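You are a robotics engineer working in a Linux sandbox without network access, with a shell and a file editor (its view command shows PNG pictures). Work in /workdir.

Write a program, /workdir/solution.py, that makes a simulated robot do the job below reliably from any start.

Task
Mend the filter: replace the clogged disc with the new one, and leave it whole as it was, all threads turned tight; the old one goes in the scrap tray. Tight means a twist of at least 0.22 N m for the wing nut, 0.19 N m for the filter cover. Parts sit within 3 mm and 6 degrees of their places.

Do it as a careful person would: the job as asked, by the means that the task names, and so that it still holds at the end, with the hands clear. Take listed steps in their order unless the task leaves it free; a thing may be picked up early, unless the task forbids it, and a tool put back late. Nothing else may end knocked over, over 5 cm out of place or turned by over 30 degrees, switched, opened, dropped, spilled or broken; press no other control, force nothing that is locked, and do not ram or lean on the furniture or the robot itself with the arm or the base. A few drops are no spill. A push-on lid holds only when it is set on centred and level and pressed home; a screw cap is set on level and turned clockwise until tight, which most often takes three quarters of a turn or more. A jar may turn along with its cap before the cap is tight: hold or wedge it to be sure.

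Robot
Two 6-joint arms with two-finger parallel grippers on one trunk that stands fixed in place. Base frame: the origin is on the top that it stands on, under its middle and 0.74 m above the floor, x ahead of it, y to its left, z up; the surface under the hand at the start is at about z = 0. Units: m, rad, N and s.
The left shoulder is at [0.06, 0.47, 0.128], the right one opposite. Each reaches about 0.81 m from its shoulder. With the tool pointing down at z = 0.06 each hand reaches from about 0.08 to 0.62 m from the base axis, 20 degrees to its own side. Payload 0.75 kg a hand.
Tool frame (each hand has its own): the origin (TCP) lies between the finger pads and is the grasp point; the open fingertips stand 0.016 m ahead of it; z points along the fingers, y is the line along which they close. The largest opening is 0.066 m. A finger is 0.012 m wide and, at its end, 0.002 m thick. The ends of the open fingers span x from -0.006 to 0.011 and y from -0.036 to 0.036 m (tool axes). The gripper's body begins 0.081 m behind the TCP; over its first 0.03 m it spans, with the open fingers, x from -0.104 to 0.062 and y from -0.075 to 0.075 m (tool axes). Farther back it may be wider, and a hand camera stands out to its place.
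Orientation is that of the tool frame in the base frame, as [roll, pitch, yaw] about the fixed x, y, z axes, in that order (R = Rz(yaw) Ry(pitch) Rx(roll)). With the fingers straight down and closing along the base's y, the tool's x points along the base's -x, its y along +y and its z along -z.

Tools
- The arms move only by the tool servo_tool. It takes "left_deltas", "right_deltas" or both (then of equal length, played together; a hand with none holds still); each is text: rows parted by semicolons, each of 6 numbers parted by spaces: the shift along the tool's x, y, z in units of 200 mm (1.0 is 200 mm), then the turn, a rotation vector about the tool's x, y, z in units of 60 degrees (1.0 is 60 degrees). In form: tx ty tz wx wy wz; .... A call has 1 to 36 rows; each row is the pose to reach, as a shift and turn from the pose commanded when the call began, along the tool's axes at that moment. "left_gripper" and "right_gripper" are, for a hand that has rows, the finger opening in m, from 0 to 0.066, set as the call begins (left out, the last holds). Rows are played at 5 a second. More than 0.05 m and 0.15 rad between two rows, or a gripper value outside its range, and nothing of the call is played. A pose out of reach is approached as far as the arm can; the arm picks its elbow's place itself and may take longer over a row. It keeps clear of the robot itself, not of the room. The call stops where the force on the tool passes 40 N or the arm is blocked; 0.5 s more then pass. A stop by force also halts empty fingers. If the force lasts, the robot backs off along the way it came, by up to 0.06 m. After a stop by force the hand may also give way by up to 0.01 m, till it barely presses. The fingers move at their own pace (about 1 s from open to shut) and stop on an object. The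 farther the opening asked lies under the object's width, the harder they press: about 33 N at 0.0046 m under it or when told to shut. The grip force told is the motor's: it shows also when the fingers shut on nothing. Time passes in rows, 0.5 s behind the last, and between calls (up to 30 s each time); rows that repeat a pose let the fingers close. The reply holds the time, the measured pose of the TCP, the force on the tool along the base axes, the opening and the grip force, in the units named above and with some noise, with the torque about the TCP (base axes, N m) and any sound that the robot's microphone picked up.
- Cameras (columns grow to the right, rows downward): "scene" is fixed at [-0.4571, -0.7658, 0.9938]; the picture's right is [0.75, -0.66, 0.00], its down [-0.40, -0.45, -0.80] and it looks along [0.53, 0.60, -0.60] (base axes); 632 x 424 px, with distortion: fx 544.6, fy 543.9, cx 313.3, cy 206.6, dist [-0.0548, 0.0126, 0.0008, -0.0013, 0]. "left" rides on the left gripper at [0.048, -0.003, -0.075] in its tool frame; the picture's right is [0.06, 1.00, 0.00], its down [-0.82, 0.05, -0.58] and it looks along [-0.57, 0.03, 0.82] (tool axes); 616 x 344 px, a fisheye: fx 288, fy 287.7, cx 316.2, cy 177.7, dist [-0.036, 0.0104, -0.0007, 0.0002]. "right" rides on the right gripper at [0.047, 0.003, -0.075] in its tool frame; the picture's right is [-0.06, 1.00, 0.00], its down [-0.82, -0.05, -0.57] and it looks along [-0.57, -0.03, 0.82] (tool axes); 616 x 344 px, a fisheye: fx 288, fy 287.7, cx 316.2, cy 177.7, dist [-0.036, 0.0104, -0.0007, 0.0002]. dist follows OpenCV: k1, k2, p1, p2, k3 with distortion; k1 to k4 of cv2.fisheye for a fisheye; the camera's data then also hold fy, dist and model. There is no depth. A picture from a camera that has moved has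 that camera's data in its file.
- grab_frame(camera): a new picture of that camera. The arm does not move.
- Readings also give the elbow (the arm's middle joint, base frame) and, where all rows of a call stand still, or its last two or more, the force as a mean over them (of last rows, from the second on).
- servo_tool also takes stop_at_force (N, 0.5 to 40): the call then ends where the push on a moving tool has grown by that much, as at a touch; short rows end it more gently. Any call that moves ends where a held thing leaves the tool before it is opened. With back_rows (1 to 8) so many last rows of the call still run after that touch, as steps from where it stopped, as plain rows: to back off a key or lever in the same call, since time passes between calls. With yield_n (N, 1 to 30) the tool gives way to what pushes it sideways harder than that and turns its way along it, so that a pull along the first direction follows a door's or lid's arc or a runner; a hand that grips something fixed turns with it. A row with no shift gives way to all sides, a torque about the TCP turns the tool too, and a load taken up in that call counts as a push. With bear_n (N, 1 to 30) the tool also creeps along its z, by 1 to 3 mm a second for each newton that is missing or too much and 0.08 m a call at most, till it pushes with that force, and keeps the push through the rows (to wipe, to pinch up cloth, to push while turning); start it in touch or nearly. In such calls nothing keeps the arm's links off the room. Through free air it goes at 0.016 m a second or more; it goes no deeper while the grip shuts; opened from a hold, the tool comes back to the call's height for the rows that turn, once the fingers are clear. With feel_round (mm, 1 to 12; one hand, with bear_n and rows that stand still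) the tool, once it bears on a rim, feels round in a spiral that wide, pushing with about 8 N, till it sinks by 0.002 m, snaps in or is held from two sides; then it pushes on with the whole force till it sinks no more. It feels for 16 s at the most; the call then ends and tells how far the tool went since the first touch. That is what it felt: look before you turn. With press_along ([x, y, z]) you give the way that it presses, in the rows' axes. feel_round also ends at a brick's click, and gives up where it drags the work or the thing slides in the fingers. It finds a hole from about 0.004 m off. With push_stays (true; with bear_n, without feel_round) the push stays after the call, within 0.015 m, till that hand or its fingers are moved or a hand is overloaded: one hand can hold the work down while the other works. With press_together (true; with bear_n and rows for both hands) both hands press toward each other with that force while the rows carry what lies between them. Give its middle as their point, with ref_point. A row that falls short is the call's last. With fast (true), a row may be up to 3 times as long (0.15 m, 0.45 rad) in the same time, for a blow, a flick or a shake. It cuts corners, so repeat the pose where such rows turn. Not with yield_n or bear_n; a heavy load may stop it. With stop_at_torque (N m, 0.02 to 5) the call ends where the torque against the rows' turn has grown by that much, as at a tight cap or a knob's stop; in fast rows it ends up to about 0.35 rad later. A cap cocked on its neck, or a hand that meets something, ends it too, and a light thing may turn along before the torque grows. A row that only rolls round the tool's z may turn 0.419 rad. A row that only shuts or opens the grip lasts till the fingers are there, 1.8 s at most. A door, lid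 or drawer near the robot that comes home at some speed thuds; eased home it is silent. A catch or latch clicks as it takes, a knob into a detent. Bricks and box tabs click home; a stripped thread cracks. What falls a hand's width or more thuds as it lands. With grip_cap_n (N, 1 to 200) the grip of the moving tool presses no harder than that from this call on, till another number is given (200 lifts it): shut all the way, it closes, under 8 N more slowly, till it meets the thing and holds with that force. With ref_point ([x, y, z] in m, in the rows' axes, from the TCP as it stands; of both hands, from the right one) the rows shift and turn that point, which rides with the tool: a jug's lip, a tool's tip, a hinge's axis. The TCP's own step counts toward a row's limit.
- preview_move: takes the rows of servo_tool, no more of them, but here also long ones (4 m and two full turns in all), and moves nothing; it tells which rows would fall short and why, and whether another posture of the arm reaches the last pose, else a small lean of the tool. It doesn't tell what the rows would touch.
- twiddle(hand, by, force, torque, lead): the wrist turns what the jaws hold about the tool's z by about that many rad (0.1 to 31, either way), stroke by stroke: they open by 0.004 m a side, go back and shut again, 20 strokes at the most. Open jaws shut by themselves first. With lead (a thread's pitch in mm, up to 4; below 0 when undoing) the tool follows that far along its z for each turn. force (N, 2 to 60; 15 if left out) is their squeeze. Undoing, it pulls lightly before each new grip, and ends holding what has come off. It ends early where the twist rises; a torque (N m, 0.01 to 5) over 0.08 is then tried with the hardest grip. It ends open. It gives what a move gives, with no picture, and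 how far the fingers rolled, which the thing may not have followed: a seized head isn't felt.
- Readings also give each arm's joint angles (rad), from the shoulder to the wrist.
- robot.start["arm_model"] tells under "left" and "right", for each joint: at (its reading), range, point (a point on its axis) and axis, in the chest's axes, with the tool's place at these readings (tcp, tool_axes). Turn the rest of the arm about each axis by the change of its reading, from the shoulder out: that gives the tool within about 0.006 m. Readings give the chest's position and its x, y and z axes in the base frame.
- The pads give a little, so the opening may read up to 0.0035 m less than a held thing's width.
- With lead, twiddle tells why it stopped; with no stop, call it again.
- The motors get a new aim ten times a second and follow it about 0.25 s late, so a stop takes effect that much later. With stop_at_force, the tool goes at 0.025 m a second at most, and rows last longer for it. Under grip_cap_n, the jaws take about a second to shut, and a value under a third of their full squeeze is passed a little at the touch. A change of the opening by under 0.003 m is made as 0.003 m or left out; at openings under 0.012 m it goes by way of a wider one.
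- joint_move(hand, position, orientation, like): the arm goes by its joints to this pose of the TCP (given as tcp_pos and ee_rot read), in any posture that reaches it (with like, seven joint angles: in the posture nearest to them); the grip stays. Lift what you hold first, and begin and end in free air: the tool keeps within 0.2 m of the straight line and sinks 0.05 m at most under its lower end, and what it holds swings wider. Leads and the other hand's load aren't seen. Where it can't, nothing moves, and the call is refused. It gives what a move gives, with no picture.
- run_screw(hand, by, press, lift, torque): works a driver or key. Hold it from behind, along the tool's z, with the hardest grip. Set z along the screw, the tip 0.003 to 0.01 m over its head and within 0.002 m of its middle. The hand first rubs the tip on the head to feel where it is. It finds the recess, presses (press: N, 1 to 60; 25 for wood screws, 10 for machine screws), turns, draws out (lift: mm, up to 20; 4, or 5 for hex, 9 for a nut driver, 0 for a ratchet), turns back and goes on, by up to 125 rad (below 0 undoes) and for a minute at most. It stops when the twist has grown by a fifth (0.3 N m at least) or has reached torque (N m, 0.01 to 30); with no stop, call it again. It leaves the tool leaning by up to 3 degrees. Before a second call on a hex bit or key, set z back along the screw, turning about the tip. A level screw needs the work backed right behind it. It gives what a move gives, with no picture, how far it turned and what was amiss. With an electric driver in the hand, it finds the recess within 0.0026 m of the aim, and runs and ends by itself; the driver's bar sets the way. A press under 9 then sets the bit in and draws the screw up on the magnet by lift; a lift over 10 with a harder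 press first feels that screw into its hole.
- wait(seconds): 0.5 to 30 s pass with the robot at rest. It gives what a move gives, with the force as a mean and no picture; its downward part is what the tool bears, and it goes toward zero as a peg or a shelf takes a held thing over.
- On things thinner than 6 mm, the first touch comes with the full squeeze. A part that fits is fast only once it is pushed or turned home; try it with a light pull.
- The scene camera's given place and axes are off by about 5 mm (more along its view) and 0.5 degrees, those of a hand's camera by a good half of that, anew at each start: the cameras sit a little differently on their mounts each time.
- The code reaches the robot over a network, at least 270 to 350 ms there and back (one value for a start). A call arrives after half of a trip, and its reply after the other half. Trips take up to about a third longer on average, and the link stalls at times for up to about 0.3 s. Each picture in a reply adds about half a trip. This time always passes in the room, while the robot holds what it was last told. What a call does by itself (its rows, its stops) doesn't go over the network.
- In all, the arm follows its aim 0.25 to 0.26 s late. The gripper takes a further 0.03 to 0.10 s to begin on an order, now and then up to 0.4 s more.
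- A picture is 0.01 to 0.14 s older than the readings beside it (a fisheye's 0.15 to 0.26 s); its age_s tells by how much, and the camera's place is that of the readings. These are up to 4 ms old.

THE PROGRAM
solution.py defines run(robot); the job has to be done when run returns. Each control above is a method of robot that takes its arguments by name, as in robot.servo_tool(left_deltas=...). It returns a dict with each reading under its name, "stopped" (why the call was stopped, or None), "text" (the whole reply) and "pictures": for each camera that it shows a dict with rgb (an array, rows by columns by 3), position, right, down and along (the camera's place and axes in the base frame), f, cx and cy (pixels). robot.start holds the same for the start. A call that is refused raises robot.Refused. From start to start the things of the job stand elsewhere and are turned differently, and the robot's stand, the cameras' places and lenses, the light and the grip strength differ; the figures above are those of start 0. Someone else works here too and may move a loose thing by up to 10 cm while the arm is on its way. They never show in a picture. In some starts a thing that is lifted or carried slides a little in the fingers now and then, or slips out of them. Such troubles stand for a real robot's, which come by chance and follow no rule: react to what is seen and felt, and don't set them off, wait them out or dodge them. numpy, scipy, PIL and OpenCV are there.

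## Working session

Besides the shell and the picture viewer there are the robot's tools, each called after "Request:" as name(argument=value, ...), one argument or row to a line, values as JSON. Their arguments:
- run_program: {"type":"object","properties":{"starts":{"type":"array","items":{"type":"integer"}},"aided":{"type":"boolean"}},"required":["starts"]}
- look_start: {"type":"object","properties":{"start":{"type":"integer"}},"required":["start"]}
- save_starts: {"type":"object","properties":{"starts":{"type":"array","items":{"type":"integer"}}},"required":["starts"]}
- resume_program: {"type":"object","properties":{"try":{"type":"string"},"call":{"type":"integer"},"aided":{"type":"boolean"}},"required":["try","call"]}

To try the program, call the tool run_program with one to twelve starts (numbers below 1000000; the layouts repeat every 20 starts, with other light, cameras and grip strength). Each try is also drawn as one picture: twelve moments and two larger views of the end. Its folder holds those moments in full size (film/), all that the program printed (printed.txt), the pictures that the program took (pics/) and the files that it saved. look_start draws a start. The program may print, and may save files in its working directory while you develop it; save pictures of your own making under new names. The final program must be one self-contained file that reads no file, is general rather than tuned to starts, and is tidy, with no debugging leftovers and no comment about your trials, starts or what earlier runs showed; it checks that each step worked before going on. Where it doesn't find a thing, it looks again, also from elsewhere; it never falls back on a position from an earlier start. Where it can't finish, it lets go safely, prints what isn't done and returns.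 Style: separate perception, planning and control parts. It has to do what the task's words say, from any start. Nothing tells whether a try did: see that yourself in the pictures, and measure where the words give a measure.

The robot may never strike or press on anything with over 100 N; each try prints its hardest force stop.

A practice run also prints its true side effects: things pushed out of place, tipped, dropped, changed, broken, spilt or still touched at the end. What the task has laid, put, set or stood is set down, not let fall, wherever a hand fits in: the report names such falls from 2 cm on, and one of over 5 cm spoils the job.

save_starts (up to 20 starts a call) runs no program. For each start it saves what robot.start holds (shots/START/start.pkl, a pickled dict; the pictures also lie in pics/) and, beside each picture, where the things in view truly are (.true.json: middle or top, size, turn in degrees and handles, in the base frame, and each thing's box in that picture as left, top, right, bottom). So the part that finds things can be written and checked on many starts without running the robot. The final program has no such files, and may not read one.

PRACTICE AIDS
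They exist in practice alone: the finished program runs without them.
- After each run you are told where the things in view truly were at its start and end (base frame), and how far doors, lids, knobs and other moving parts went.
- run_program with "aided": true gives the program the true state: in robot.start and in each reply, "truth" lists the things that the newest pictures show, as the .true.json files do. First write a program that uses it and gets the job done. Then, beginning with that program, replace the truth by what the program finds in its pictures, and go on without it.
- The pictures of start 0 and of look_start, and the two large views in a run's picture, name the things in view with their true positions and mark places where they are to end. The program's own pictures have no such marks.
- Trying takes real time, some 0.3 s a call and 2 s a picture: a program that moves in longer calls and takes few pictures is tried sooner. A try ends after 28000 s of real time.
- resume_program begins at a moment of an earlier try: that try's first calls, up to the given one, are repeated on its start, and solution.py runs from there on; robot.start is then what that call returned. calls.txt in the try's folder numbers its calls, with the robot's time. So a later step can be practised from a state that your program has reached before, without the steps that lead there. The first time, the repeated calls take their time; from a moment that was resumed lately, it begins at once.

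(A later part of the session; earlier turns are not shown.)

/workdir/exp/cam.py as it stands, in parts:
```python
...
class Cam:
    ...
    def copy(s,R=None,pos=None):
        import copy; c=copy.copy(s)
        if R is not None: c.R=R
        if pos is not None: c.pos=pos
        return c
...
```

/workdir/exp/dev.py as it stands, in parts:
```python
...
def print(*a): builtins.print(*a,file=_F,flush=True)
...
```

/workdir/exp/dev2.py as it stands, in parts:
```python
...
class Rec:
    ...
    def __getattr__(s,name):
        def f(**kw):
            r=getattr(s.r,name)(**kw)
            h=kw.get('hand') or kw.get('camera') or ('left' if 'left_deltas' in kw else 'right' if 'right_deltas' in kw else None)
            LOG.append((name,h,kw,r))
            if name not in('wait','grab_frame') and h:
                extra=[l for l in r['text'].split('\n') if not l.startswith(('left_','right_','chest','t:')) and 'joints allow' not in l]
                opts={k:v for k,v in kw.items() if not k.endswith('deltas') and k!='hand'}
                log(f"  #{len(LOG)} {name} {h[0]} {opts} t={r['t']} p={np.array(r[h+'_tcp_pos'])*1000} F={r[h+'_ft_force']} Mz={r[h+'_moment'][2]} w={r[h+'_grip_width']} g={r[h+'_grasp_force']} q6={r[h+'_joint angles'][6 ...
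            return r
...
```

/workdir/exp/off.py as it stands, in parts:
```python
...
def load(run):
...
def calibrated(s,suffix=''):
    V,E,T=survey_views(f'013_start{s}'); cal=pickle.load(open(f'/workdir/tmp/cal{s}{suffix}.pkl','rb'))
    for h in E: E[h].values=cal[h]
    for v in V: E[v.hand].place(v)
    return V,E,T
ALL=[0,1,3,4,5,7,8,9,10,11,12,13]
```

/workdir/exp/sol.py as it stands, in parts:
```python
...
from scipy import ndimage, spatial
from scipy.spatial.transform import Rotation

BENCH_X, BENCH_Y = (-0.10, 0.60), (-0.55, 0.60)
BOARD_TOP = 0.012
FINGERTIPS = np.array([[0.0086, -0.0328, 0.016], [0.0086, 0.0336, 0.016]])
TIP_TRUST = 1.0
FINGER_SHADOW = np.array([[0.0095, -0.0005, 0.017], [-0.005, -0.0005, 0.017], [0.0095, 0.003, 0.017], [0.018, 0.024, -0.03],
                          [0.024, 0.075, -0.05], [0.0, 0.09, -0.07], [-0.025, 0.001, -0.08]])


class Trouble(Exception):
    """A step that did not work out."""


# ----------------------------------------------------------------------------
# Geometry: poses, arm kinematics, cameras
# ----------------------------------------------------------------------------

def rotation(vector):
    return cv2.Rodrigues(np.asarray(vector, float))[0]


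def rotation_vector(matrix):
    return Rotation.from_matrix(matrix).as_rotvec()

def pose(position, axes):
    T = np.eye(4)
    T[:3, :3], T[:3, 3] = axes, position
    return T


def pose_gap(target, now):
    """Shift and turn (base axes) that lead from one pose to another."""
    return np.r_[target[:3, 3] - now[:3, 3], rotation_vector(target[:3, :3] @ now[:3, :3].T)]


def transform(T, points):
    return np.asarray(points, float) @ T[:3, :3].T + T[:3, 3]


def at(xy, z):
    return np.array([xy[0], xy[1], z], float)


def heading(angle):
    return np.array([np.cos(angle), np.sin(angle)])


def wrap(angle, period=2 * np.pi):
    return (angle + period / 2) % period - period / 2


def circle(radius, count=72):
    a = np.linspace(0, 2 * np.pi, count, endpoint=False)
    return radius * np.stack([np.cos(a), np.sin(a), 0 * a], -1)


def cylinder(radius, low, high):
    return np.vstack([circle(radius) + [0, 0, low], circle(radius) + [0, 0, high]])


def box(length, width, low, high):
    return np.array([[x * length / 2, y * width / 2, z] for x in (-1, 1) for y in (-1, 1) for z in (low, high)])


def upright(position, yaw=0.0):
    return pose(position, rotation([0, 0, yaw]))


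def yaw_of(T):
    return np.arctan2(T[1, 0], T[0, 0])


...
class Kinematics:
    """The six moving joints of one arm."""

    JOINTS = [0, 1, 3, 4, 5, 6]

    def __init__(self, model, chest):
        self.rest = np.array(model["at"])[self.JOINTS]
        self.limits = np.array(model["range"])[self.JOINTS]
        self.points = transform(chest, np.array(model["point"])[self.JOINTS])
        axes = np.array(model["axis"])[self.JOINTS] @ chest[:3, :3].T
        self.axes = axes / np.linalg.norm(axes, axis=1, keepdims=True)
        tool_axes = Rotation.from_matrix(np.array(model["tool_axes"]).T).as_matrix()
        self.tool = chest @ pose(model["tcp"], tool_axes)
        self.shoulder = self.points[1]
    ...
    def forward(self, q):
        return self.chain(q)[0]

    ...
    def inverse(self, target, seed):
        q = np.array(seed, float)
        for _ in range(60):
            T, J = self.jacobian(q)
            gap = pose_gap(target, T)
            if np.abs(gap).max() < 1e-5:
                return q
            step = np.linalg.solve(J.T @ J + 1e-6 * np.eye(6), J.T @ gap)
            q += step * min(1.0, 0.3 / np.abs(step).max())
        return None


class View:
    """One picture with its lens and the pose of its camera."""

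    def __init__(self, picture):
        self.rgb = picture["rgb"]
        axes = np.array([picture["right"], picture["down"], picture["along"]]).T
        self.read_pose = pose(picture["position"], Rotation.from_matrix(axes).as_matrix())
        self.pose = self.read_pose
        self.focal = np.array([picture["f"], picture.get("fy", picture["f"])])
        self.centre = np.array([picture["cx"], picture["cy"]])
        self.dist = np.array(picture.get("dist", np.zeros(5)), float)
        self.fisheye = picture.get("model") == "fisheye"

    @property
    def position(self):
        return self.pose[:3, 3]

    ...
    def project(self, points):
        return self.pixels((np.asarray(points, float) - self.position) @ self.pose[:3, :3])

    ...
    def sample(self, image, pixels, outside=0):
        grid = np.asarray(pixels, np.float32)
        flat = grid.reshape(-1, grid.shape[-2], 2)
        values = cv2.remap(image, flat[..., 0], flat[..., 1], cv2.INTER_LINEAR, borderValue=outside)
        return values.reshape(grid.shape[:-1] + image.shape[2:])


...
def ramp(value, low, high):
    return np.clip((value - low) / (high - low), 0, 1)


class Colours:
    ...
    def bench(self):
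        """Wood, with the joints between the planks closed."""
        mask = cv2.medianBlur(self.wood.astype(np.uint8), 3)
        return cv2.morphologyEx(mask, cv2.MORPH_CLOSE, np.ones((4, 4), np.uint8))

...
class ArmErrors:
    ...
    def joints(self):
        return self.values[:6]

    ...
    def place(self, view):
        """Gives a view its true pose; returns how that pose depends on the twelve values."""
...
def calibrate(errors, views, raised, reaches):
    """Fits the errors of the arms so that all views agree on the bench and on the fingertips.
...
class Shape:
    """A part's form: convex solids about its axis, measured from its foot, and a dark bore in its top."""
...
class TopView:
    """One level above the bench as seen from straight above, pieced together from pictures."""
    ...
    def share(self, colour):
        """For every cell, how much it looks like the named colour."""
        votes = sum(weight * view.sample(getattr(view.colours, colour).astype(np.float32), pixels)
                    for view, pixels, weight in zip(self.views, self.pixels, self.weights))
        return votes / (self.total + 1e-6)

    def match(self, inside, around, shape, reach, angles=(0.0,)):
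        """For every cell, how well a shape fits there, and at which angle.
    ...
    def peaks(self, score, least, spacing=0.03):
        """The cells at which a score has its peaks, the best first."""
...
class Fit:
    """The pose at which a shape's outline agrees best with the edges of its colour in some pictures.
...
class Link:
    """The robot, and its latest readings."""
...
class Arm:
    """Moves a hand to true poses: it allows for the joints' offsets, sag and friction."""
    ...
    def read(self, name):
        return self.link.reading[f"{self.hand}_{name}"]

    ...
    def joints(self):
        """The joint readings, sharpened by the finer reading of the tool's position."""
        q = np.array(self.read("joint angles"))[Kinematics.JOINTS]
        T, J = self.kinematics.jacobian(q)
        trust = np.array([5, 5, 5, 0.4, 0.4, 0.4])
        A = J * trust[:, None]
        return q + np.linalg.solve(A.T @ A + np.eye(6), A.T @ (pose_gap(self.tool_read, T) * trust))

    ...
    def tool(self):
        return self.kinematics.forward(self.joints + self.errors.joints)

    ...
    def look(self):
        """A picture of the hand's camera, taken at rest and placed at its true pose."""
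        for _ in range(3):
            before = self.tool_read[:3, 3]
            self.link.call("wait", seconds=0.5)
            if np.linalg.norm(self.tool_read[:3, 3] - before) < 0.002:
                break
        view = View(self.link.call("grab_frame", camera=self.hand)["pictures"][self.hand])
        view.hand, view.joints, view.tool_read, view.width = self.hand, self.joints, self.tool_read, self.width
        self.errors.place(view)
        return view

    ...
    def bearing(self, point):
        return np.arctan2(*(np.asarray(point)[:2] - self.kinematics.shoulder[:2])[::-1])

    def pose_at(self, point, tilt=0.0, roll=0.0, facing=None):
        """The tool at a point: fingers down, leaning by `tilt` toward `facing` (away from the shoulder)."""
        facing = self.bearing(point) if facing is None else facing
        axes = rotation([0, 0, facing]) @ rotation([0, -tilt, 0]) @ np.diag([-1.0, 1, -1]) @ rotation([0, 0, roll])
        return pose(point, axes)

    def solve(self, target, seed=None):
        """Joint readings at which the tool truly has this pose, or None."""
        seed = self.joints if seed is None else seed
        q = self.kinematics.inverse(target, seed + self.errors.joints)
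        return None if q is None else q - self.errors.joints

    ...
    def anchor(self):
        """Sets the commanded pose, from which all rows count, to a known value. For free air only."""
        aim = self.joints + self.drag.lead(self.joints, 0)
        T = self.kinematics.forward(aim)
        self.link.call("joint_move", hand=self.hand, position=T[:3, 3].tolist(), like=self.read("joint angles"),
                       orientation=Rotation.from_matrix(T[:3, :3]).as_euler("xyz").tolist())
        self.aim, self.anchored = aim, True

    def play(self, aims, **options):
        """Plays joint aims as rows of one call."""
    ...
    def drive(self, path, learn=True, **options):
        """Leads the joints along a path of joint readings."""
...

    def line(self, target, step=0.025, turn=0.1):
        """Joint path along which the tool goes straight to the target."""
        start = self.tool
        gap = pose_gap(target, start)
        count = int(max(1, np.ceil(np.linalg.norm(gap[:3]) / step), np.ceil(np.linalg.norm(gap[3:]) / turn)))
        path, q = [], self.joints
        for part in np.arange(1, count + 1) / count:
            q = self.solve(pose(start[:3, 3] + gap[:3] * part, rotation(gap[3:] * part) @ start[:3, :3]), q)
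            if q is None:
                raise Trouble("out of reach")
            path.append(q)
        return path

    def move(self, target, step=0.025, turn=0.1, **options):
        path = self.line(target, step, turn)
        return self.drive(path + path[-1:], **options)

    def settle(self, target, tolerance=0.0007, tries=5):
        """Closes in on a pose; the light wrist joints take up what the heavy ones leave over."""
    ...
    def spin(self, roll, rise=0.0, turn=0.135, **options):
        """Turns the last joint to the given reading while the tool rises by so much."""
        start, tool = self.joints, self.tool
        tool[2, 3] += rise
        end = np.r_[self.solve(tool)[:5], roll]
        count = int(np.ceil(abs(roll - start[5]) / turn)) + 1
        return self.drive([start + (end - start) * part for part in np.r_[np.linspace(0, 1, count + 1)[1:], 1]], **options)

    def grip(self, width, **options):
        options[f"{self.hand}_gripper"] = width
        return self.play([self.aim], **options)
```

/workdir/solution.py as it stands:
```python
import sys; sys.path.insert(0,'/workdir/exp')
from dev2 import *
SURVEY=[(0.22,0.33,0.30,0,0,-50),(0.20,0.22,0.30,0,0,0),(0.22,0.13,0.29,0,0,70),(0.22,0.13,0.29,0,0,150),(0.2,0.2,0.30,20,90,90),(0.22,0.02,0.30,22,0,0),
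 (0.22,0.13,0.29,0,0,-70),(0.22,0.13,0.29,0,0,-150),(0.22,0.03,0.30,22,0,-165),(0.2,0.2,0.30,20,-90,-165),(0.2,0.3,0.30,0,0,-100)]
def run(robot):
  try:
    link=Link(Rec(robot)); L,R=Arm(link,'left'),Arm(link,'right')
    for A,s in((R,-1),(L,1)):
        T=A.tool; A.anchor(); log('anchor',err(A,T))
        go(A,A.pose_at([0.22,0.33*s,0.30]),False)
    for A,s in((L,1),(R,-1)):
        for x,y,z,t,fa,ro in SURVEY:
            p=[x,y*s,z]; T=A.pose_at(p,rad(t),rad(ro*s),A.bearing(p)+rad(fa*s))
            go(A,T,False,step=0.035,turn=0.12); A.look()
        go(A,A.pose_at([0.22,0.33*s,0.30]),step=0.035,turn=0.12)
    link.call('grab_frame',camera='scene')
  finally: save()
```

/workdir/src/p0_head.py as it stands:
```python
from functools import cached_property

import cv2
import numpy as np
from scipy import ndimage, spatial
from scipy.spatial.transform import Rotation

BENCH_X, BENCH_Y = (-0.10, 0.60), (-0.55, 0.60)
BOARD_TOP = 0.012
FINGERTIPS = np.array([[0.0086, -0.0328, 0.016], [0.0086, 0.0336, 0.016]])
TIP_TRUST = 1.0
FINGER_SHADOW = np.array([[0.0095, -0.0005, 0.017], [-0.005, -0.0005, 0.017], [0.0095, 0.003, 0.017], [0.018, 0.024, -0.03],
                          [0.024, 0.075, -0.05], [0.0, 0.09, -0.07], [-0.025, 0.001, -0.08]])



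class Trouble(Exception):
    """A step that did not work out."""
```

View /workdir/tmp/m.png

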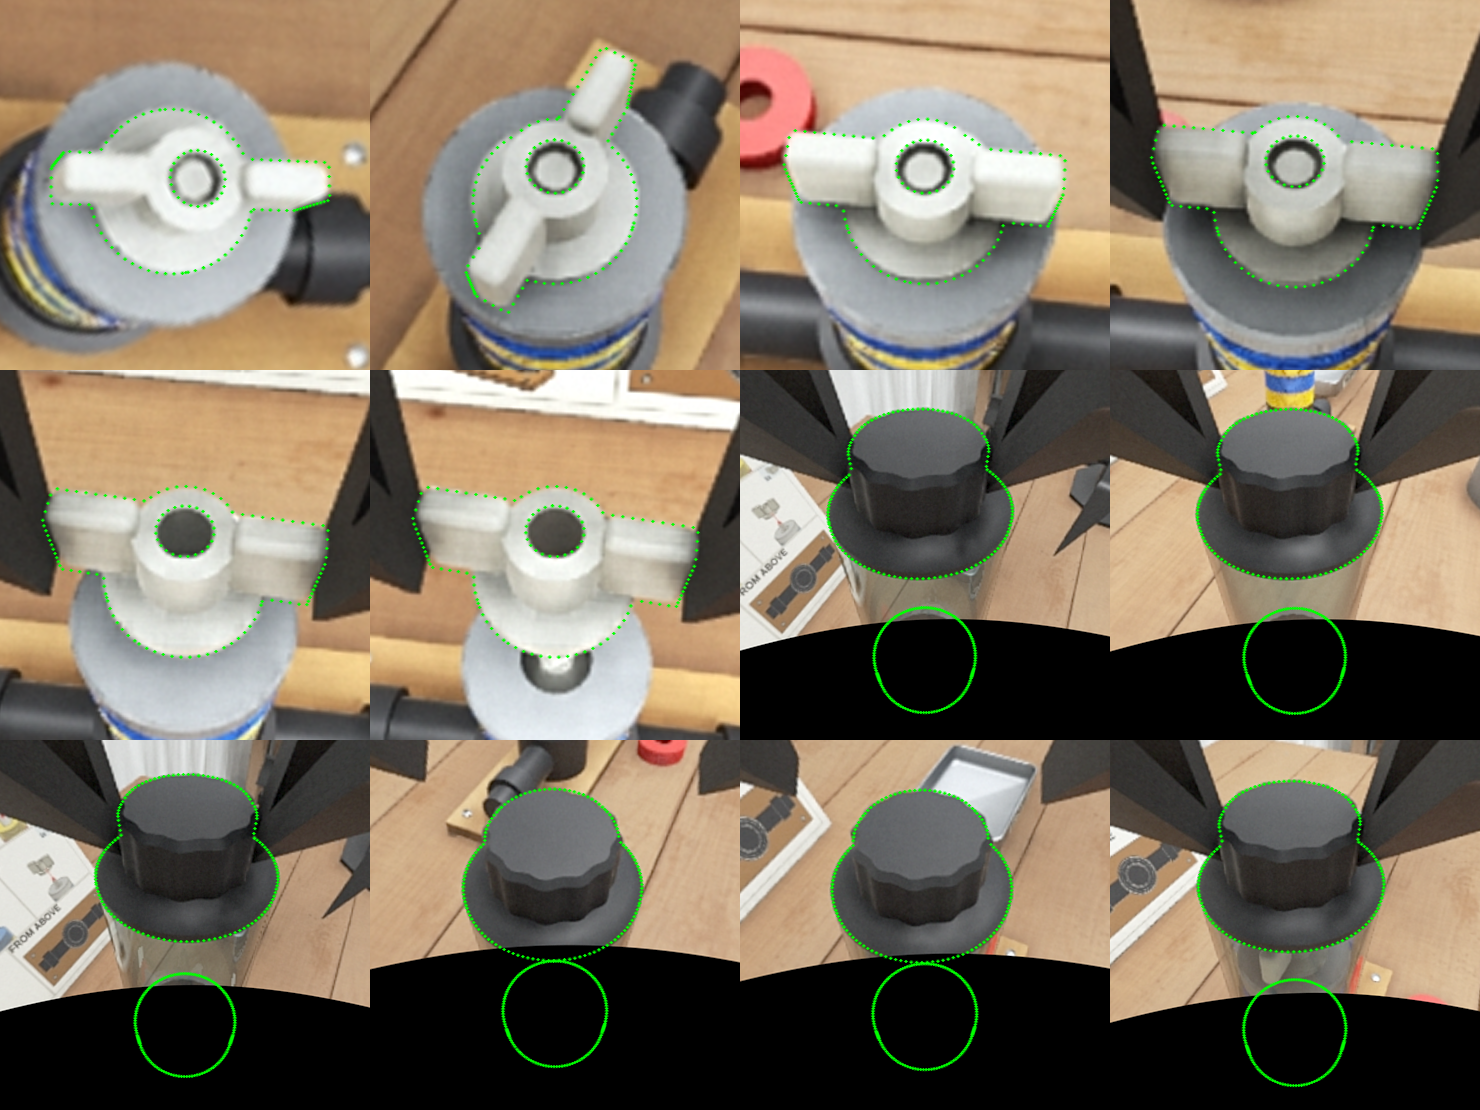

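```bash
cd /workdir/src; python - <<'E'
import pickle,numpy as np
st=pickle.load(open('/workdir/shots/0/start.pkl','rb'))
for h in('left','right'):
    m=st['arm_model'][h]; print(h,m['range'],m['axis'],m['point'],m['tcp'],sep='\n')
E
grep -h "stop" /workdir/runs/01[012]_start15/trace.txt | cut -c1-330 | tail -8; ls /workdir/runs/012_start15; cat /workdir/runs/012_start15/printed.txt | head
```

```text
left
[[-3.05433, 3.05433], [-1.81514, 1.22173], [0.0, 0.0], [0.03491, 3.10669], [-3.05433, 3.05433], [-1.8326, 2.19911], [-3.05433, 3.05433]]
[[0.0, 0.0, -1.0], [0.8727, 0.4883, 0.0], [0.0, 0.0, 0.0], [0.8727, 0.4883, 0.0], [-0.4155, 0.7427, -0.5251], [0.8727, 0.4882, -0.0001], [0.0071, -0.0125, 0.9999]]
[[0.06, 0.47, -0.048], [0.06, 0.47, 0.0], [0.06, 0.47, 0.0], [0.1577, 0.2953, 0.2313], [0.2408, 0.1468, 0.3363], [0.2824, 0.0725, 0.3888], [0.2816, 0.0738, 0.2841]]
[0.281, 0.075, 0.1891]
right
[[-3.05433, 3.05433], [-1.81514, 1.22173], [0.0, 0.0], [0.03491, 3.10669], [-3.05433, 3.05433], [-1.8326, 2.19911], [-3.05433, 3.05433]]
[[0.0, 0.0, 1.0], [-0.7616, 0.648, 0.0], [0.0, 0.0, 0.0], [-0.7616, 0.648, 0.0], [0.613, 0.7204, 0.3245], [-0.7614, 0.6482, -0.0007], [-0.0067, -0.0089, -0.9999]]
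[[0.06, -0.47, -0.048], [0.06, -0.47, 0.0], [0.06, -0.47, 0.0], [0.1184, -0.4013, 0.2923], [0.241, -0.2573, 0.3572], [0.3023, -0.1852, 0.3897], [0.3016, -0.1862, 0.2849]]
[0.3011, -0.187, 0.1899]
  #63 servo_tool l {'stop_at_torque': 0.1} t=890.7 p=[239.6  53.4 170.6] F=[2.8, -1.9, 8.4] Mz=0.03 w=0.0409 g=32.7 q6=-2.019 
  #70 servo_tool l {'stop_at_torque': 0.1} t=907.8 p=[239.7  53.1 170.7] F=[-0.5, -0.8, 2.9] Mz=0.17 w=0.0409 g=33.0 q6=-2.012 
  #76 servo_tool l {'stop_at_torque': 0.1} t=918.3 p=[238.4  53.6 168.7] F=[-1.5, 3.3, 0.0] Mz=-0.28 w=0.0409 g=33.0 q6=0.826 stopped in row 3 (left hand): the torque grew by the amount asked; the commanded pose is now the measured one stopped in row 3 (left hand): the torque grew by the amount asked; the commanded pose is now t
  #39 servo_tool l {'stop_at_torque': 0.1} t=1008.4 p=[239.6  53.8 204.8] F=[3.6, -5.6, -0.6] Mz=0.1 w=0.0378 g=32.9 q6=-1.299 
  #47 servo_tool l {'stop_at_torque': 0.1} t=1028.3 p=[239.3  53.1 203.9] F=[0.7, -0.3, 1.2] Mz=0.11 w=0.0378 g=32.7 q6=-1.3 
  #52 servo_tool l {'stop_at_torque': 0.1} t=1044.2 p=[239.7  53.2 200.7] F=[0.1, -3.2, 7.0] Mz=0.07 w=0.0376 g=32.1 q6=-1.3 
  #57 servo_tool l {'stop_at_torque': 0.1} t=1061.4 p=[239.1  52.8 199.7] F=[-0.3, -1.9, 3.8] Mz=0.07 w=0.037 g=32.8 q6=-1.299 
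  #62 servo_tool l {'stop_at_torque': 0.1} t=1081.1 p=[239.1  52.6 199. ] F=[-2.8, 3.7, 2.1] Mz=0.0 w=0.0372 g=33.1 q6=-1.288 stopped in row 34 (left hand): the torque grew by the amount asked; the commanded pose is now the measured one stopped in row 34 (left hand): the torque grew by the amount asked; the commanded pose is now
calls.txt
film
film.png
log.pkl
pics
printed.txt
solution.py
trace.txt
```

```bash
cd /workdir/runs; sed -n '55,110p' 011_start15/trace.txt | grep -v TRUTH | cut -c1-200 | tail -32; echo; tail -32 012_start15/trace.txt | grep -v TRUTH| cut -c1-200; sed -n '1,60p' 011_start15/solution.py
```

```text
  #48 servo_tool l {'stop_at_torque': 0.1} t=845.6 p=[239.6  53.4 173.5] F=[1.2, -1.3, 6.0] Mz=0.07 w=0.0409 g=32.9 q6=-2.012 
[-0.11, 0.02, 0.07] [   0.7    0.4   -3.7    0.1   -0.2 -179.5]
  #49 servo_tool l {'left_gripper': 0.056} t=846.9 p=[238.9  53.  172.8] F=[0.0, -0.4, 3.1] Mz=-0.01 w=0.0559 g=0.0 q6=-2.025 
  #50 servo_tool l {} t=849.8 p=[238.8  53.1 171. ] F=[-2.0, 5.1, -0.3] Mz=0.03 w=0.0559 g=0.0 q6=1.117 
  #51 servo_tool l {} t=851.1 p=[239.3  53.4 171.2] F=[-3.1, 9.9, -3.6] Mz=-0.01 w=0.0559 g=0.0 q6=1.127 
GO [240.  50. 172.] [ 0.3  0.4 -0.9  0.1 -0.2  0.2] [ 0.3  0.4 -0.9  0.1 -0.2  0.2] bias [  0.  -16.4   5.7   3.6  -3.8   8.5]
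  #52 servo_tool l {'left_gripper': 0.0} t=852.9 p=[239.3  53.3 172.2] F=[-4.1, 8.8, 0.9] Mz=-0.02 w=0.0409 g=32.5 q6=1.127 
  #53 servo_tool l {'stop_at_torque': 0.1} t=860.2 p=[239.5  53.6 171.3] F=[-1.8, 3.0, 0.1] Mz=0.06 w=0.0409 g=33.0 q6=-2.021 
[-0.44, -0.16, 0.06] [  0.5   0.5  -5.8  -0.5  -0.3 179.7]
  #54 servo_tool l {'left_gripper': 0.056} t=861.6 p=[239.1  53.4 170.2] F=[1.0, -2.6, 3.6] Mz=0.01 w=0.0559 g=0.1 q6=-2.023 
  #55 servo_tool l {} t=864.6 p=[239.   53.8 169.3] F=[-2.0, 4.5, -0.3] Mz=-0.02 w=0.0559 g=0.0 q6=1.115 
  #56 servo_tool l {} t=865.9 p=[239.2  53.1 172.5] F=[0.7, 0.2, -4.6] Mz=-0.02 w=0.0559 g=0.1 q6=1.124 
GO [240.  50. 172.] [ 0.2  0.1  0.3 -0.   0.3  0.3] [ 0.2  0.1  0.3 -0.   0.3  0.3] bias [  2.5 -17.4   8.1  -0.9  -6.8  10.4]
  #57 servo_tool l {'left_gripper': 0.0} t=867.9 p=[239.5  53.1 173.5] F=[3.7, -6.7, -0.2] Mz=0.0 w=0.0409 g=33.1 q6=1.127 
  #58 servo_tool l {'stop_at_torque': 0.1} t=875.4 p=[239.3  53.2 173.1] F=[5.0, -10.4, 2.1] Mz=0.03 w=0.0409 g=32.6 q6=-2.014 
[0.45, 0.18, 0.03] [   0.3    0.4   -4.1   -0.3   -0.5 -179.6]
  #59 servo_tool l {'left_gripper': 0.056} t=876.7 p=[239.3  53.2 173.1] F=[2.6, -6.3, -0.8] Mz=0.01 w=0.0559 g=0.0 q6=-2.021 
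  #60 servo_tool l {} t=879.6 p=[239.   53.4 171.8] F=[3.9, -8.9, 1.9] Mz=0.0 w=0.0559 g=0.1 q6=1.124 
  #61 servo_tool l {} t=880.9 p=[239.1  52.9 171.4] F=[-4.1, 9.5, -3.8] Mz=0.06 w=0.0559 g=0.1 q6=1.115 
GO [240.  50. 171.] [ 0.  -0.   0.2 -0.2 -0.1 -0.4] [ 0.  -0.   0.2 -0.2 -0.1 -0.4] bias [  2.4 -15.4   5.6  -0.6  -3.4  12.3]
  #62 servo_tool l {'left_gripper': 0.0} t=883.0 p=[239.2  53.4 171.5] F=[-3.4, 10.4, 0.3] Mz=-0.03 w=0.0409 g=33.5 q6=1.115 
  #63 servo_tool l {'stop_at_torque': 0.1} t=890.7 p=[239.6  53.4 170.6] F=[2.8, -1.9, 8.4] Mz=0.03 w=0.0409 g=32.7 q6=-2.019 
[-0.12, -0.09, 0.03] [  0.7   0.3  -6.5  -0.6  -0.2 179.8]
  #64 servo_tool l {'left_gripper': 0.056} t=892.0 p=[238.8  53.2 170.3] F=[-0.2, -0.4, 3.8] Mz=-0.02 w=0.0559 g=0.1 q6=-2.023 
  #65 servo_tool l {} t=894.9 p=[238.5  53.4 168.4] F=[1.3, -1.0, 3.5] Mz=-0.01 w=0.0559 g=0.0 q6=1.124 
  #66 servo_tool l {} t=896.2 p=[238.2  53.1 169.3] F=[-3.2, 6.2, -1.8] Mz=-0.05 w=0.0559 g=0.1 q6=1.126 
  #67 servo_tool l {} t=897.5 p=[238.4  52.3 170.6] F=[-4.9, 10.8, -3.9] Mz=0.02 w=0.0559 g=0.0 q6=1.126 
  #68 servo_tool l {} t=898.9 p=[239.4  52.5 171.3] F=[-5.2, 10.3, -4.2] Mz=0.05 w=0.0559 g=0.2 q6=1.124 
GO [240.  50. 170.] [-0.8  0.1 -0.9  0.1  0.   0.1] [ 0.4 -0.5  1.1 -0.1 -0.1  0.1] bias [  0.1 -15.4   6.1  -0.3  -3.1   5.8]
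  #69 servo_tool l {'left_gripper': 0.0} t=900.9 p=[239.2  53.4 171.5] F=[-4.5, 6.7, -0.2] Mz=-0.01 w=0.0409 g=32.5 q6=1.117 
  #70 servo_tool l {'stop_at_torque': 0.1} t=907.8 p=[239.7  53.1 170.7] F=[-0.5, -0.8, 2.9] Mz=0.17 w=0.0409 g=33.0 q6=-2.012 
[0.29, 0.07, 0.17] [   0.7    0.2   -6.4   -0.1    0.1 -179.6]

  #59 servo_tool l {} t=1066.2 p=[237.8  53.8 199.2] F=[-0.8, 0.8, 0.9] Mz=-0.03 w=0.056 g=0.0 q6=2.899 
  #60 servo_tool l {} t=1067.6 p=[238.8  53.2 201.8] F=[-1.7, 3.6, 0.0] Mz=0.01 w=0.056 g=0.0 q6=2.897 
GO [240.  50. 201.] [-0.3  0.2  0.7  0.   0.  -0. ] [-0.3  0.2  0.7  0.   0.  -0. ] bias [-2.6 -8.1  5.6  3.2 -4.5  3.3]
  #61 servo_tool l {'left_gripper': 0.0} t=1069.1 p=[239.1  53.7 201.6] F=[-2.3, 7.5, 0.3] Mz=0.04 w=0.037 g=32.8 q6=2.896 
  #62 servo_tool l {'stop_at_torque': 0.1} t=1081.1 p=[239.1  52.6 199. ] F=[-2.8, 3.7, 2.1] Mz=0.0 w=0.0372 g=33.1 q6=-1.288 stopped in row 34 (left hand): the torque grew by the amount asked; the co
  #63 servo_tool l {} t=1082.5 p=[239.   52.6 199. ] F=[-4.1, 8.2, -8.0] Mz=0.23 w=0.0372 g=32.9 q6=-1.307 
M 0.23 -1.307 -1.325 -5.0 0.124 0.0372 []
  #64 servo_tool l {} t=1084.0 p=[239.   52.6 199. ] F=[-2.6, 4.8, -5.3] Mz=0.24 w=0.0372 g=33.0 q6=-1.346 
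M 0.24 -1.346 -1.365 -7.0 0.124 0.0372 []
  #65 servo_tool l {} t=1085.6 p=[239.   52.6 199. ] F=[-5.2, 7.8, -5.7] Mz=0.29 w=0.0372 g=32.8 q6=-1.384 
M 0.29 -1.384 -1.405 -10.0 0.124 0.0372 []
  #66 servo_tool l {} t=1087.1 p=[239.   52.6 199. ] F=[-5.9, 9.1, -7.4] Mz=0.3 w=0.0372 g=32.8 q6=-1.417 
M 0.3 -1.417 -1.445 -12.0 0.124 0.0372 []
  #67 servo_tool l {} t=1088.6 p=[239.   52.6 198.9] F=[1.3, -4.1, 4.6] Mz=0.33 w=0.0372 g=33.4 q6=-1.456 
M 0.33 -1.456 -1.485 -14.0 0.124 0.0372 []
  #68 servo_tool l {} t=1090.1 p=[239.   52.6 198.9] F=[1.7, -3.7, 4.9] Mz=0.35 w=0.0372 g=32.9 q6=-1.496 
M 0.35 -1.496 -1.525 -16.0 0.124 0.0372 []
  #69 servo_tool l {} t=1091.8 p=[239.   52.6 198.9] F=[-0.3, -3.1, 5.0] Mz=0.36 w=0.0372 g=33.2 q6=-1.532 
M 0.36 -1.532 -1.565 -18.0 0.124 0.0372 []
  #70 servo_tool l {} t=1093.4 p=[238.9  52.6 198.9] F=[1.0, -4.3, 4.7] Mz=0.43 w=0.0372 g=32.9 q6=-1.574 
M 0.43 -1.574 -1.605 -20.0 0.124 0.0372 []
  #71 servo_tool l {} t=1094.9 p=[238.9  52.7 198.8] F=[0.4, -3.4, 5.6] Mz=0.4 w=0.0372 g=32.7 q6=-1.613 
M 0.4 -1.613 -1.645 -23.0 0.124 0.0372 []
  #72 servo_tool l {} t=1096.4 p=[238.9  52.7 198.8] F=[0.4, -1.4, 4.8] Mz=0.43 w=0.0372 g=32.8 q6=-1.651 
M 0.43 -1.651 -1.685 -25.0 0.124 0.0372 []
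  #73 servo_tool l {} t=1097.9 p=[238.7  52.6 198.8] F=[0.7, -2.7, 5.4] Mz=0.85 w=0.0372 g=33.4 q6=-1.667 
M 0.85 -1.667 -1.725 -25.0 0.124 0.0372 []
  #74 servo_tool l {} t=1099.4 p=[238.3  52.5 198.7] F=[-0.9, -1.3, 2.8] Mz=1.06 w=0.0372 g=32.3 q6=-1.693 
M 1.06 -1.693 -1.765 -25.0 0.124 0.0372 []
  #75 servo_tool l {} t=1101.0 p=[238.2  52.6 198.7] F=[-5.2, 5.6, -3.2] Mz=1.25 w=0.0374 g=32.6 q6=-1.717 
M 1.25 -1.717 -1.805 -25.0 0.124 0.0374 []
import sys; sys.path.insert(0,'/workdir/exp')
from dev2 import *
def nut(link): return [t for t in link.reading['truth'] if t['name']=='wing nut'][0]
def run(robot):
  try:
    link,L,R=setup(robot,15); f=np.array([0.24,0.05])
    L.look()
    go(L,L.pose_at(at(f,0.205),facing=0),False,step=0.01)
    go(L,L.pose_at(at(f,0.192),facing=0),step=0.005); q1=L.joints[5]; tr(link,'wing nut')
    go(L,L.pose_at(at(f,0.184),facing=0),False,step=0.003); tr(link,'wing nut')
    go(L,L.pose_at(at(f,0.177),facing=0),False,step=0.003,learn=False); tr(link,'wing nut')
    for k in range(18):
        r=L.spin(q1-np.pi,-0.0007,learn=False,stop_at_torque=0.1); tr(link,'wing nut'); log(r['left_moment'],err(L,L.pose_at(at(f,0.177),facing=0)))
        if r['stopped']: break
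        L.grip(0.056)
        L.spin(q1,turn=0.4)
        z=nut(link)['centre'][2]+0.012
        go(L,L.pose_at(at(f,z),facing=0),step=0.01)
        L.grip(0.0)
    r=link.call('wait',seconds=1); log(r['left_moment'],L.joints[5])
    for i in range(25):
        a=L.aim.copy(); a[5]-=0.015; r=L.play([a,a,a]); log('M',r['left_moment'],round(L.joints[5],3),round(a[5],3),nut(link)['yaw'],r['left_grip_width'])
        if abs(r['left_moment'][2])>0.36: break
    L.grip(0.056); tr(link,'wing nut')
  finally: save()
```

```bash
cd /workdir/src; python - <<'E'
s=open('p1_geometry.py').read()
s=s.replace('''def yaw_of(T):''','''def raised(T, rise):
    return pose(T[:3, 3] + [0, 0, rise], T[:3, :3])


def yaw_of(T):''')
s=s.replace('''        return None


class View:''','''        return None

    def bearing(self, point):
        return np.arctan2(*(np.asarray(point)[:2] - self.shoulder[:2])[::-1])

    def reach(self, target):
        """Joint angles for a pose, with the elbow up and every joint well within its range, or None."""
        q = self.rest.copy()
        q[0] += wrap(self.bearing(target[:3, 3]) - self.bearing(self.tool[:3, 3])) * self.axes[0][2]
        across = self.forward(q)[:3, :3].T @ target[:3, 0]
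        q[5] += np.arctan2(across[1], across[0]) * (self.axes[5] @ self.tool[:3, 2])
        q = self.inverse(target, q)
        if q is None:
            return None
        q[5] = wrap(q[5])
        return q if np.all((q > self.limits[:, 0] + self.SPARE) & (q < self.limits[:, 1] - self.SPARE)) else None


class View:''')
s=s.replace('''    JOINTS = [0, 1, 3, 4, 5, 6]
''','''    JOINTS = [0, 1, 3, 4, 5, 6]
    SPARE = np.array([0.1, 0.1, 0.1, 0.1, 0.03, 0.08])
''')
open('p1_geometry.py','w').write(s)

s=open('p6_arm.py').read()
s=s.replace('''        return np.arctan2(*(np.asarray(point)[:2] - self.kinematics.shoulder[:2])[::-1])

    def pose_at(self, point, tilt=0.0, roll=0.0, facing=None):
        """The tool at a point: fingers down, leaning by `tilt` toward `facing` (away from the shoulder)."""
        facing = self.bearing(point) if facing is None else facing
        axes = rotation([0, 0, facing]) @ rotation([0, -tilt, 0]) @ np.diag([-1.0, 1, -1]) @ rotation([0, 0, roll])
        return pose(point, axes)
''','''        return self.kinematics.bearing(point)

    def pose_at(self, point, tilt=0.0, turn=0.0, roll=0.0):
        """The tool at a point with its fingers down, leaning forward by `tilt`.

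        Forward is away from the shoulder, turned by `turn` about the vertical."""
        axes = rotation([0, 0, self.bearing(point) + turn]) @ rotation([0, -tilt, 0]) @ np.diag([-1.0, 1, -1])
        return pose(point, axes @ rotation([0, 0, roll]))

    def reach(self, target):
        """Joint readings at which the tool truly has this pose, or None if it is out of reach."""
        q = self.kinematics.reach(target)
        return None if q is None else q - self.errors.joints
''')
s=s.replace('''        """Joint readings at which the tool truly has this pose, or None."""
        seed =''','''        """The like for a pose close to known joint readings."""
        seed =''')
s=s.replace('''    def line(self, target, step=0.025, turn=0.1):
        """Joint path along which the tool goes straight to the target."""
        start = self.tool
        gap = pose_gap(target, start)
        count = int(max(1, np.ceil(np.linalg.norm(gap[:3]) / step), np.ceil(np.linalg.norm(gap[3:]) / turn)))
        path, q = [], self.joints
''','''    def line(self, q, target, step=0.025, turn=0.1):
        """Joint path along which the tool goes straight to the target."""
        start = self.kinematics.forward(q + self.errors.joints)
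        gap = pose_gap(target, start)
        count = int(max(1, np.ceil(np.linalg.norm(gap[:3]) / step), np.ceil(np.linalg.norm(gap[3:]) / turn)))
        path = []
''')
s=s.replace('''    def move(self, target, step=0.025, turn=0.1, **options):
        path = self.line(target, step, turn)
''','''    def swing(self, start, end, step=0.03, turn=0.11):
        """Joint path on which all joints go evenly from one set of readings to another."""
        poses = [self.kinematics.forward(q) for q in np.linspace(start, end, 21)]
        gaps = np.array([pose_gap(b, a) for a, b in zip(poses, poses[1:])])
        rows = 20 * max(np.linalg.norm(gaps[:, :3], axis=1).max() / step, np.linalg.norm(gaps[:, 3:], axis=1).max() / turn)
        return list(np.linspace(start, end, int(rows) + 2)[1:])

    def move(self, target, step=0.025, **options):
        path = self.line(self.joints, target, step)
''')
s=s.replace('''        start, tool = self.joints, self.tool
        tool[2, 3] += rise
        end = np.r_[self.solve(tool)[:5], roll]
''','''        start = self.joints
        end = np.r_[self.solve(raised(self.tool, rise))[:5], roll]
''')
open('p6_arm.py','w').write(s)

s=open('p2z_things.py').read()
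s=s[:s.index('DISC = ')]+'''class Thread:
    """A right-hand thread: its pitch, its length, the twist that makes it tight, and half of the widest stroke."""

    def __init__(self, pitch, length, tight, swing):
        self.pitch, self.length, self.tight, self.swing = pitch, length, tight, swing


class Part:
    """A loose part: what it looks like, how it is held, where it belongs, and where it was last seen."""

    def __init__(self, name, shape, colour, seat, hold=0.0095, width=0.046, tilts=(0.35, 0.5), thread=None, winged=False):
        self.name, self.shape, self.colour, self.seat = name, shape, colour, seat
        self.hold, self.width, self.tilts, self.thread, self.winged = hold, width, tilts, thread, winged
        self.pose = None

    @property
    def foot(self):
        return self.pose[:3, 3]


DISC = Shape([cylinder(0.023, 0, 0.014)])
RING = Shape([cylinder(0.023, 0, 0.012)])
NUT = Shape([cylinder(0.0137, 0, 0.003), cylinder(0.0079, 0, 0.018), box(0.0412, 0.0055, 0.0043, 0.0197)],
            bore=(0.0044, 0.018))
COVER = Shape([np.vstack([cylinder(0.0283, 0.125, 0.127), circle(0.02) + [0, 0, 0.133]]),
               np.vstack([cylinder(0.0185, 0.13, 0.146), circle(0.017) + [0, 0, 0.148]])])

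BOARD_SIZE, TRAY_SIZE = (0.22, 0.09), (0.14, 0.11)
TRAY_FLOOR, TRAY_RIM = 0.004, 0.025
NECK_FOOT, NECK_TOP, SPINDLE_TOP = 0.05, 0.066, 0.166
LAYERS = 5


def new_cover():
    return Part("filter cover", COVER, "dark", NECK_FOOT, hold=0.1385, width=0.037, tilts=(0.52,),
                thread=Thread(0.003, 0.009, 0.19, 2.6))


def new_nut():
    return Part("wing nut", NUT, "pale", NECK_TOP + LAYERS * DISC.height + RING.height, width=0.041, tilts=(0.0,),
                thread=Thread(0.00125, 0.008, 0.22, np.pi / 2), winged=True)


def new_ring():
    return Part("pressure ring", RING, "pale", NECK_TOP + LAYERS * DISC.height, hold=0.009)


def new_disc(colour, layer):
    name = {"red": "new", "dull": "clogged"}.get(colour, colour)
    return Part(f"{name} disc", DISC, colour, NECK_TOP + layer * DISC.height)


'''
open('p2z_things.py','w').write(s)
E
cat > p4_scene.py <<'E'
# ----------------------------------------------------------------------------
# Perception: the things on the bench
# ----------------------------------------------------------------------------

def box_distance(x, y, size):
    return np.maximum(np.abs(x) - size[0] / 2, np.abs(y) - size[1] / 2)


def find_filter(views):
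    """The filter's axis and the direction of its pipes, from the dark pipes and the cover above them."""
    def pipes(x, y):
        distance = np.minimum(box_distance(x, y, (0.2, 0.03)), np.hypot(x, y) - 0.031)
        return distance < -0.003, (distance > 0.008) & (distance < 0.035)

    def flange(x, y):
        return np.hypot(x, y) < 0.025, np.abs(np.hypot(x, y) - 0.05) < 0.012

    low, high = TopView(views, 0.025), TopView(views, NECK_FOOT + 0.13)
    score, angle = low.match(low.share("dark"), low.share("wood"), pipes, 0.14, np.radians(np.arange(0, 180, 6)))
    score = score * high.match(high.share("dark"), high.share("wood"), flange, 0.07)[0]
    for cell in low.peaks(score, 0.1)[:4]:
        guess = upright(at(low.grid[cell], NECK_FOOT))
        fit = Fit(views, COVER, "dark", guess, [0.01, 0.01, 0.002, 0, 0, 0], reach=0.012)
        note('filter', score[cell], fit.quality, fit.pose[:3, 3] * 1000)  #DEV
        if fit.quality > 0.45:
            return upright(at(fit.pose[:3, 3], 0), angle[cell])
    return None


def find_tray(views):
    def outline(x, y):
        distance = box_distance(x, y, TRAY_SIZE)
        return (distance > -0.02) & (distance < -0.003), (distance > 0.004) & (distance < 0.016)

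    top = TopView(views, TRAY_RIM - 0.005)
    score, angle = top.match(top.share("plain"), top.share("wood"), outline, 0.12, np.radians(np.arange(0, 180, 5)))
    cells = top.peaks(score, 0.7)
    note('tray', score.max(), [top.grid[c] * 1000 for c in cells])  #DEV
    return upright(at(top.grid[cells[0]], 0), angle[cells[0]]) if cells else None


def find_leaflet(bare, grid):
    """The front edge of the large thing that stands at the back of the bench: its two ends, right to left."""
    labels, count = ndimage.label(ndimage.binary_opening(~bare & (grid[..., 0] > 0.22), iterations=2))
    sizes = np.bincount(labels.ravel())[1:] * TopView.STEP ** 2
    if count == 0 or sizes.max() < 0.005:
        return None
    points = grid[labels == 1 + sizes.argmax()][:, :2]
    corners = cv2.approxPolyDP(points[spatial.ConvexHull(points).vertices].astype(np.float32), 0.006, True)[:, 0]
    edges = np.roll(corners, -1, 0) - corners
    front = np.argmin(edges[:, 1])
    return corners[front] + edges[front], corners[front]


def fit_part(views, part, guess, reach=0.007):
    """The pose of a level part near a guess, or None."""
    freedom = [reach, reach, 0.0015, 0, 0, 0.3 * part.winged]
    yaws = np.radians(range(0, 180, 30)) if part.winged else [0]
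    fits = [Fit(views, part.shape, part.colour, upright(guess[:3, 3], yaw_of(guess) + yaw), freedom, reach=reach)
            for yaw in yaws]
    best = max(fits, key=lambda fit: fit.quality)
    note('fit', part.name, guess[:3, 3] * 1000, (best.pose[:3, 3] - guess[:3, 3]) * 1000, round(np.degrees(yaw_of(best.pose))), round(best.quality, 2))  #DEV
    record('fit', part, views, guess, best)  #DEV
    return best.pose if best.quality > (0.7 if part.winged else 0.55) else None


def fit_held(view, part, grasp):
    """The pose of a held part in the tool's frame, or None."""
    freedom = [0.003, 0.0005, 0.003, 0.005, 0.08, 0.02]
    fit = Fit([view], part.shape, part.colour, view.tool @ grasp, freedom, view.tool[:3, :3], reach=0.005)
    found = np.linalg.inv(view.tool) @ fit.pose
    note('held', part.name, pose_gap(found, grasp) * [1000, 1000, 1000, 57.3, 57.3, 57.3], round(fit.quality, 2))  #DEV
    record('held', part, [view], view.tool @ grasp, fit)  #DEV
    return found if fit.quality > 0.5 else None


def find_discs(views, part):
    """The places at which a disc of this colour lies flat on the bench, the likeliest first."""
    def outline(x, y):
        return np.abs(np.hypot(x, y) - 0.016) < 0.005, np.abs(np.hypot(x, y) - 0.032) < 0.004

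    top = TopView(views, part.shape.height - 0.003)
    colour = top.share(part.colour)
    score = top.match(colour, top.share("wood"), outline, 0.04)[0]
    return [upright(at(top.grid[cell], 0)) for cell in top.peaks(score, 0.35)]


def top_colour(view, axis, level):
    """The colour of the disc whose top lies at this level of the filter."""
    pixels = view.project(np.vstack([circle(radius, 36) for radius in (0.013, 0.016, 0.019)]) + at(axis, level))[None]
    shares = {name: float(np.median(view.sample(getattr(view.colours, name), pixels))) for name in ("yellow", "blue", "dull")}
    note('top', shares, [np.median(view.sample(getattr(view.colours, c), pixels)).round(2) for c in ('warm', 'gold', 'light')])  #DEV
    best = max(shares, key=shares.get)
    return best if shares[best] > 0.5 else None


E
cat > p5_plan.py <<'E'
# ----------------------------------------------------------------------------
# Planning: room, grasps, places and routes
# ----------------------------------------------------------------------------

class Block:
    """An upright obstacle: a box with rounded corners, whose front (toward its -x) may lean back."""

    def __init__(self, place, top, radius=0.0, size=(0.0, 0.0), lean=0.0):
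        self.inverse = np.linalg.inv(upright(at(place[:3, 3], 0), yaw_of(place)))
        self.top, self.radius, self.half, self.lean = top, radius, np.array(size) / 2, lean

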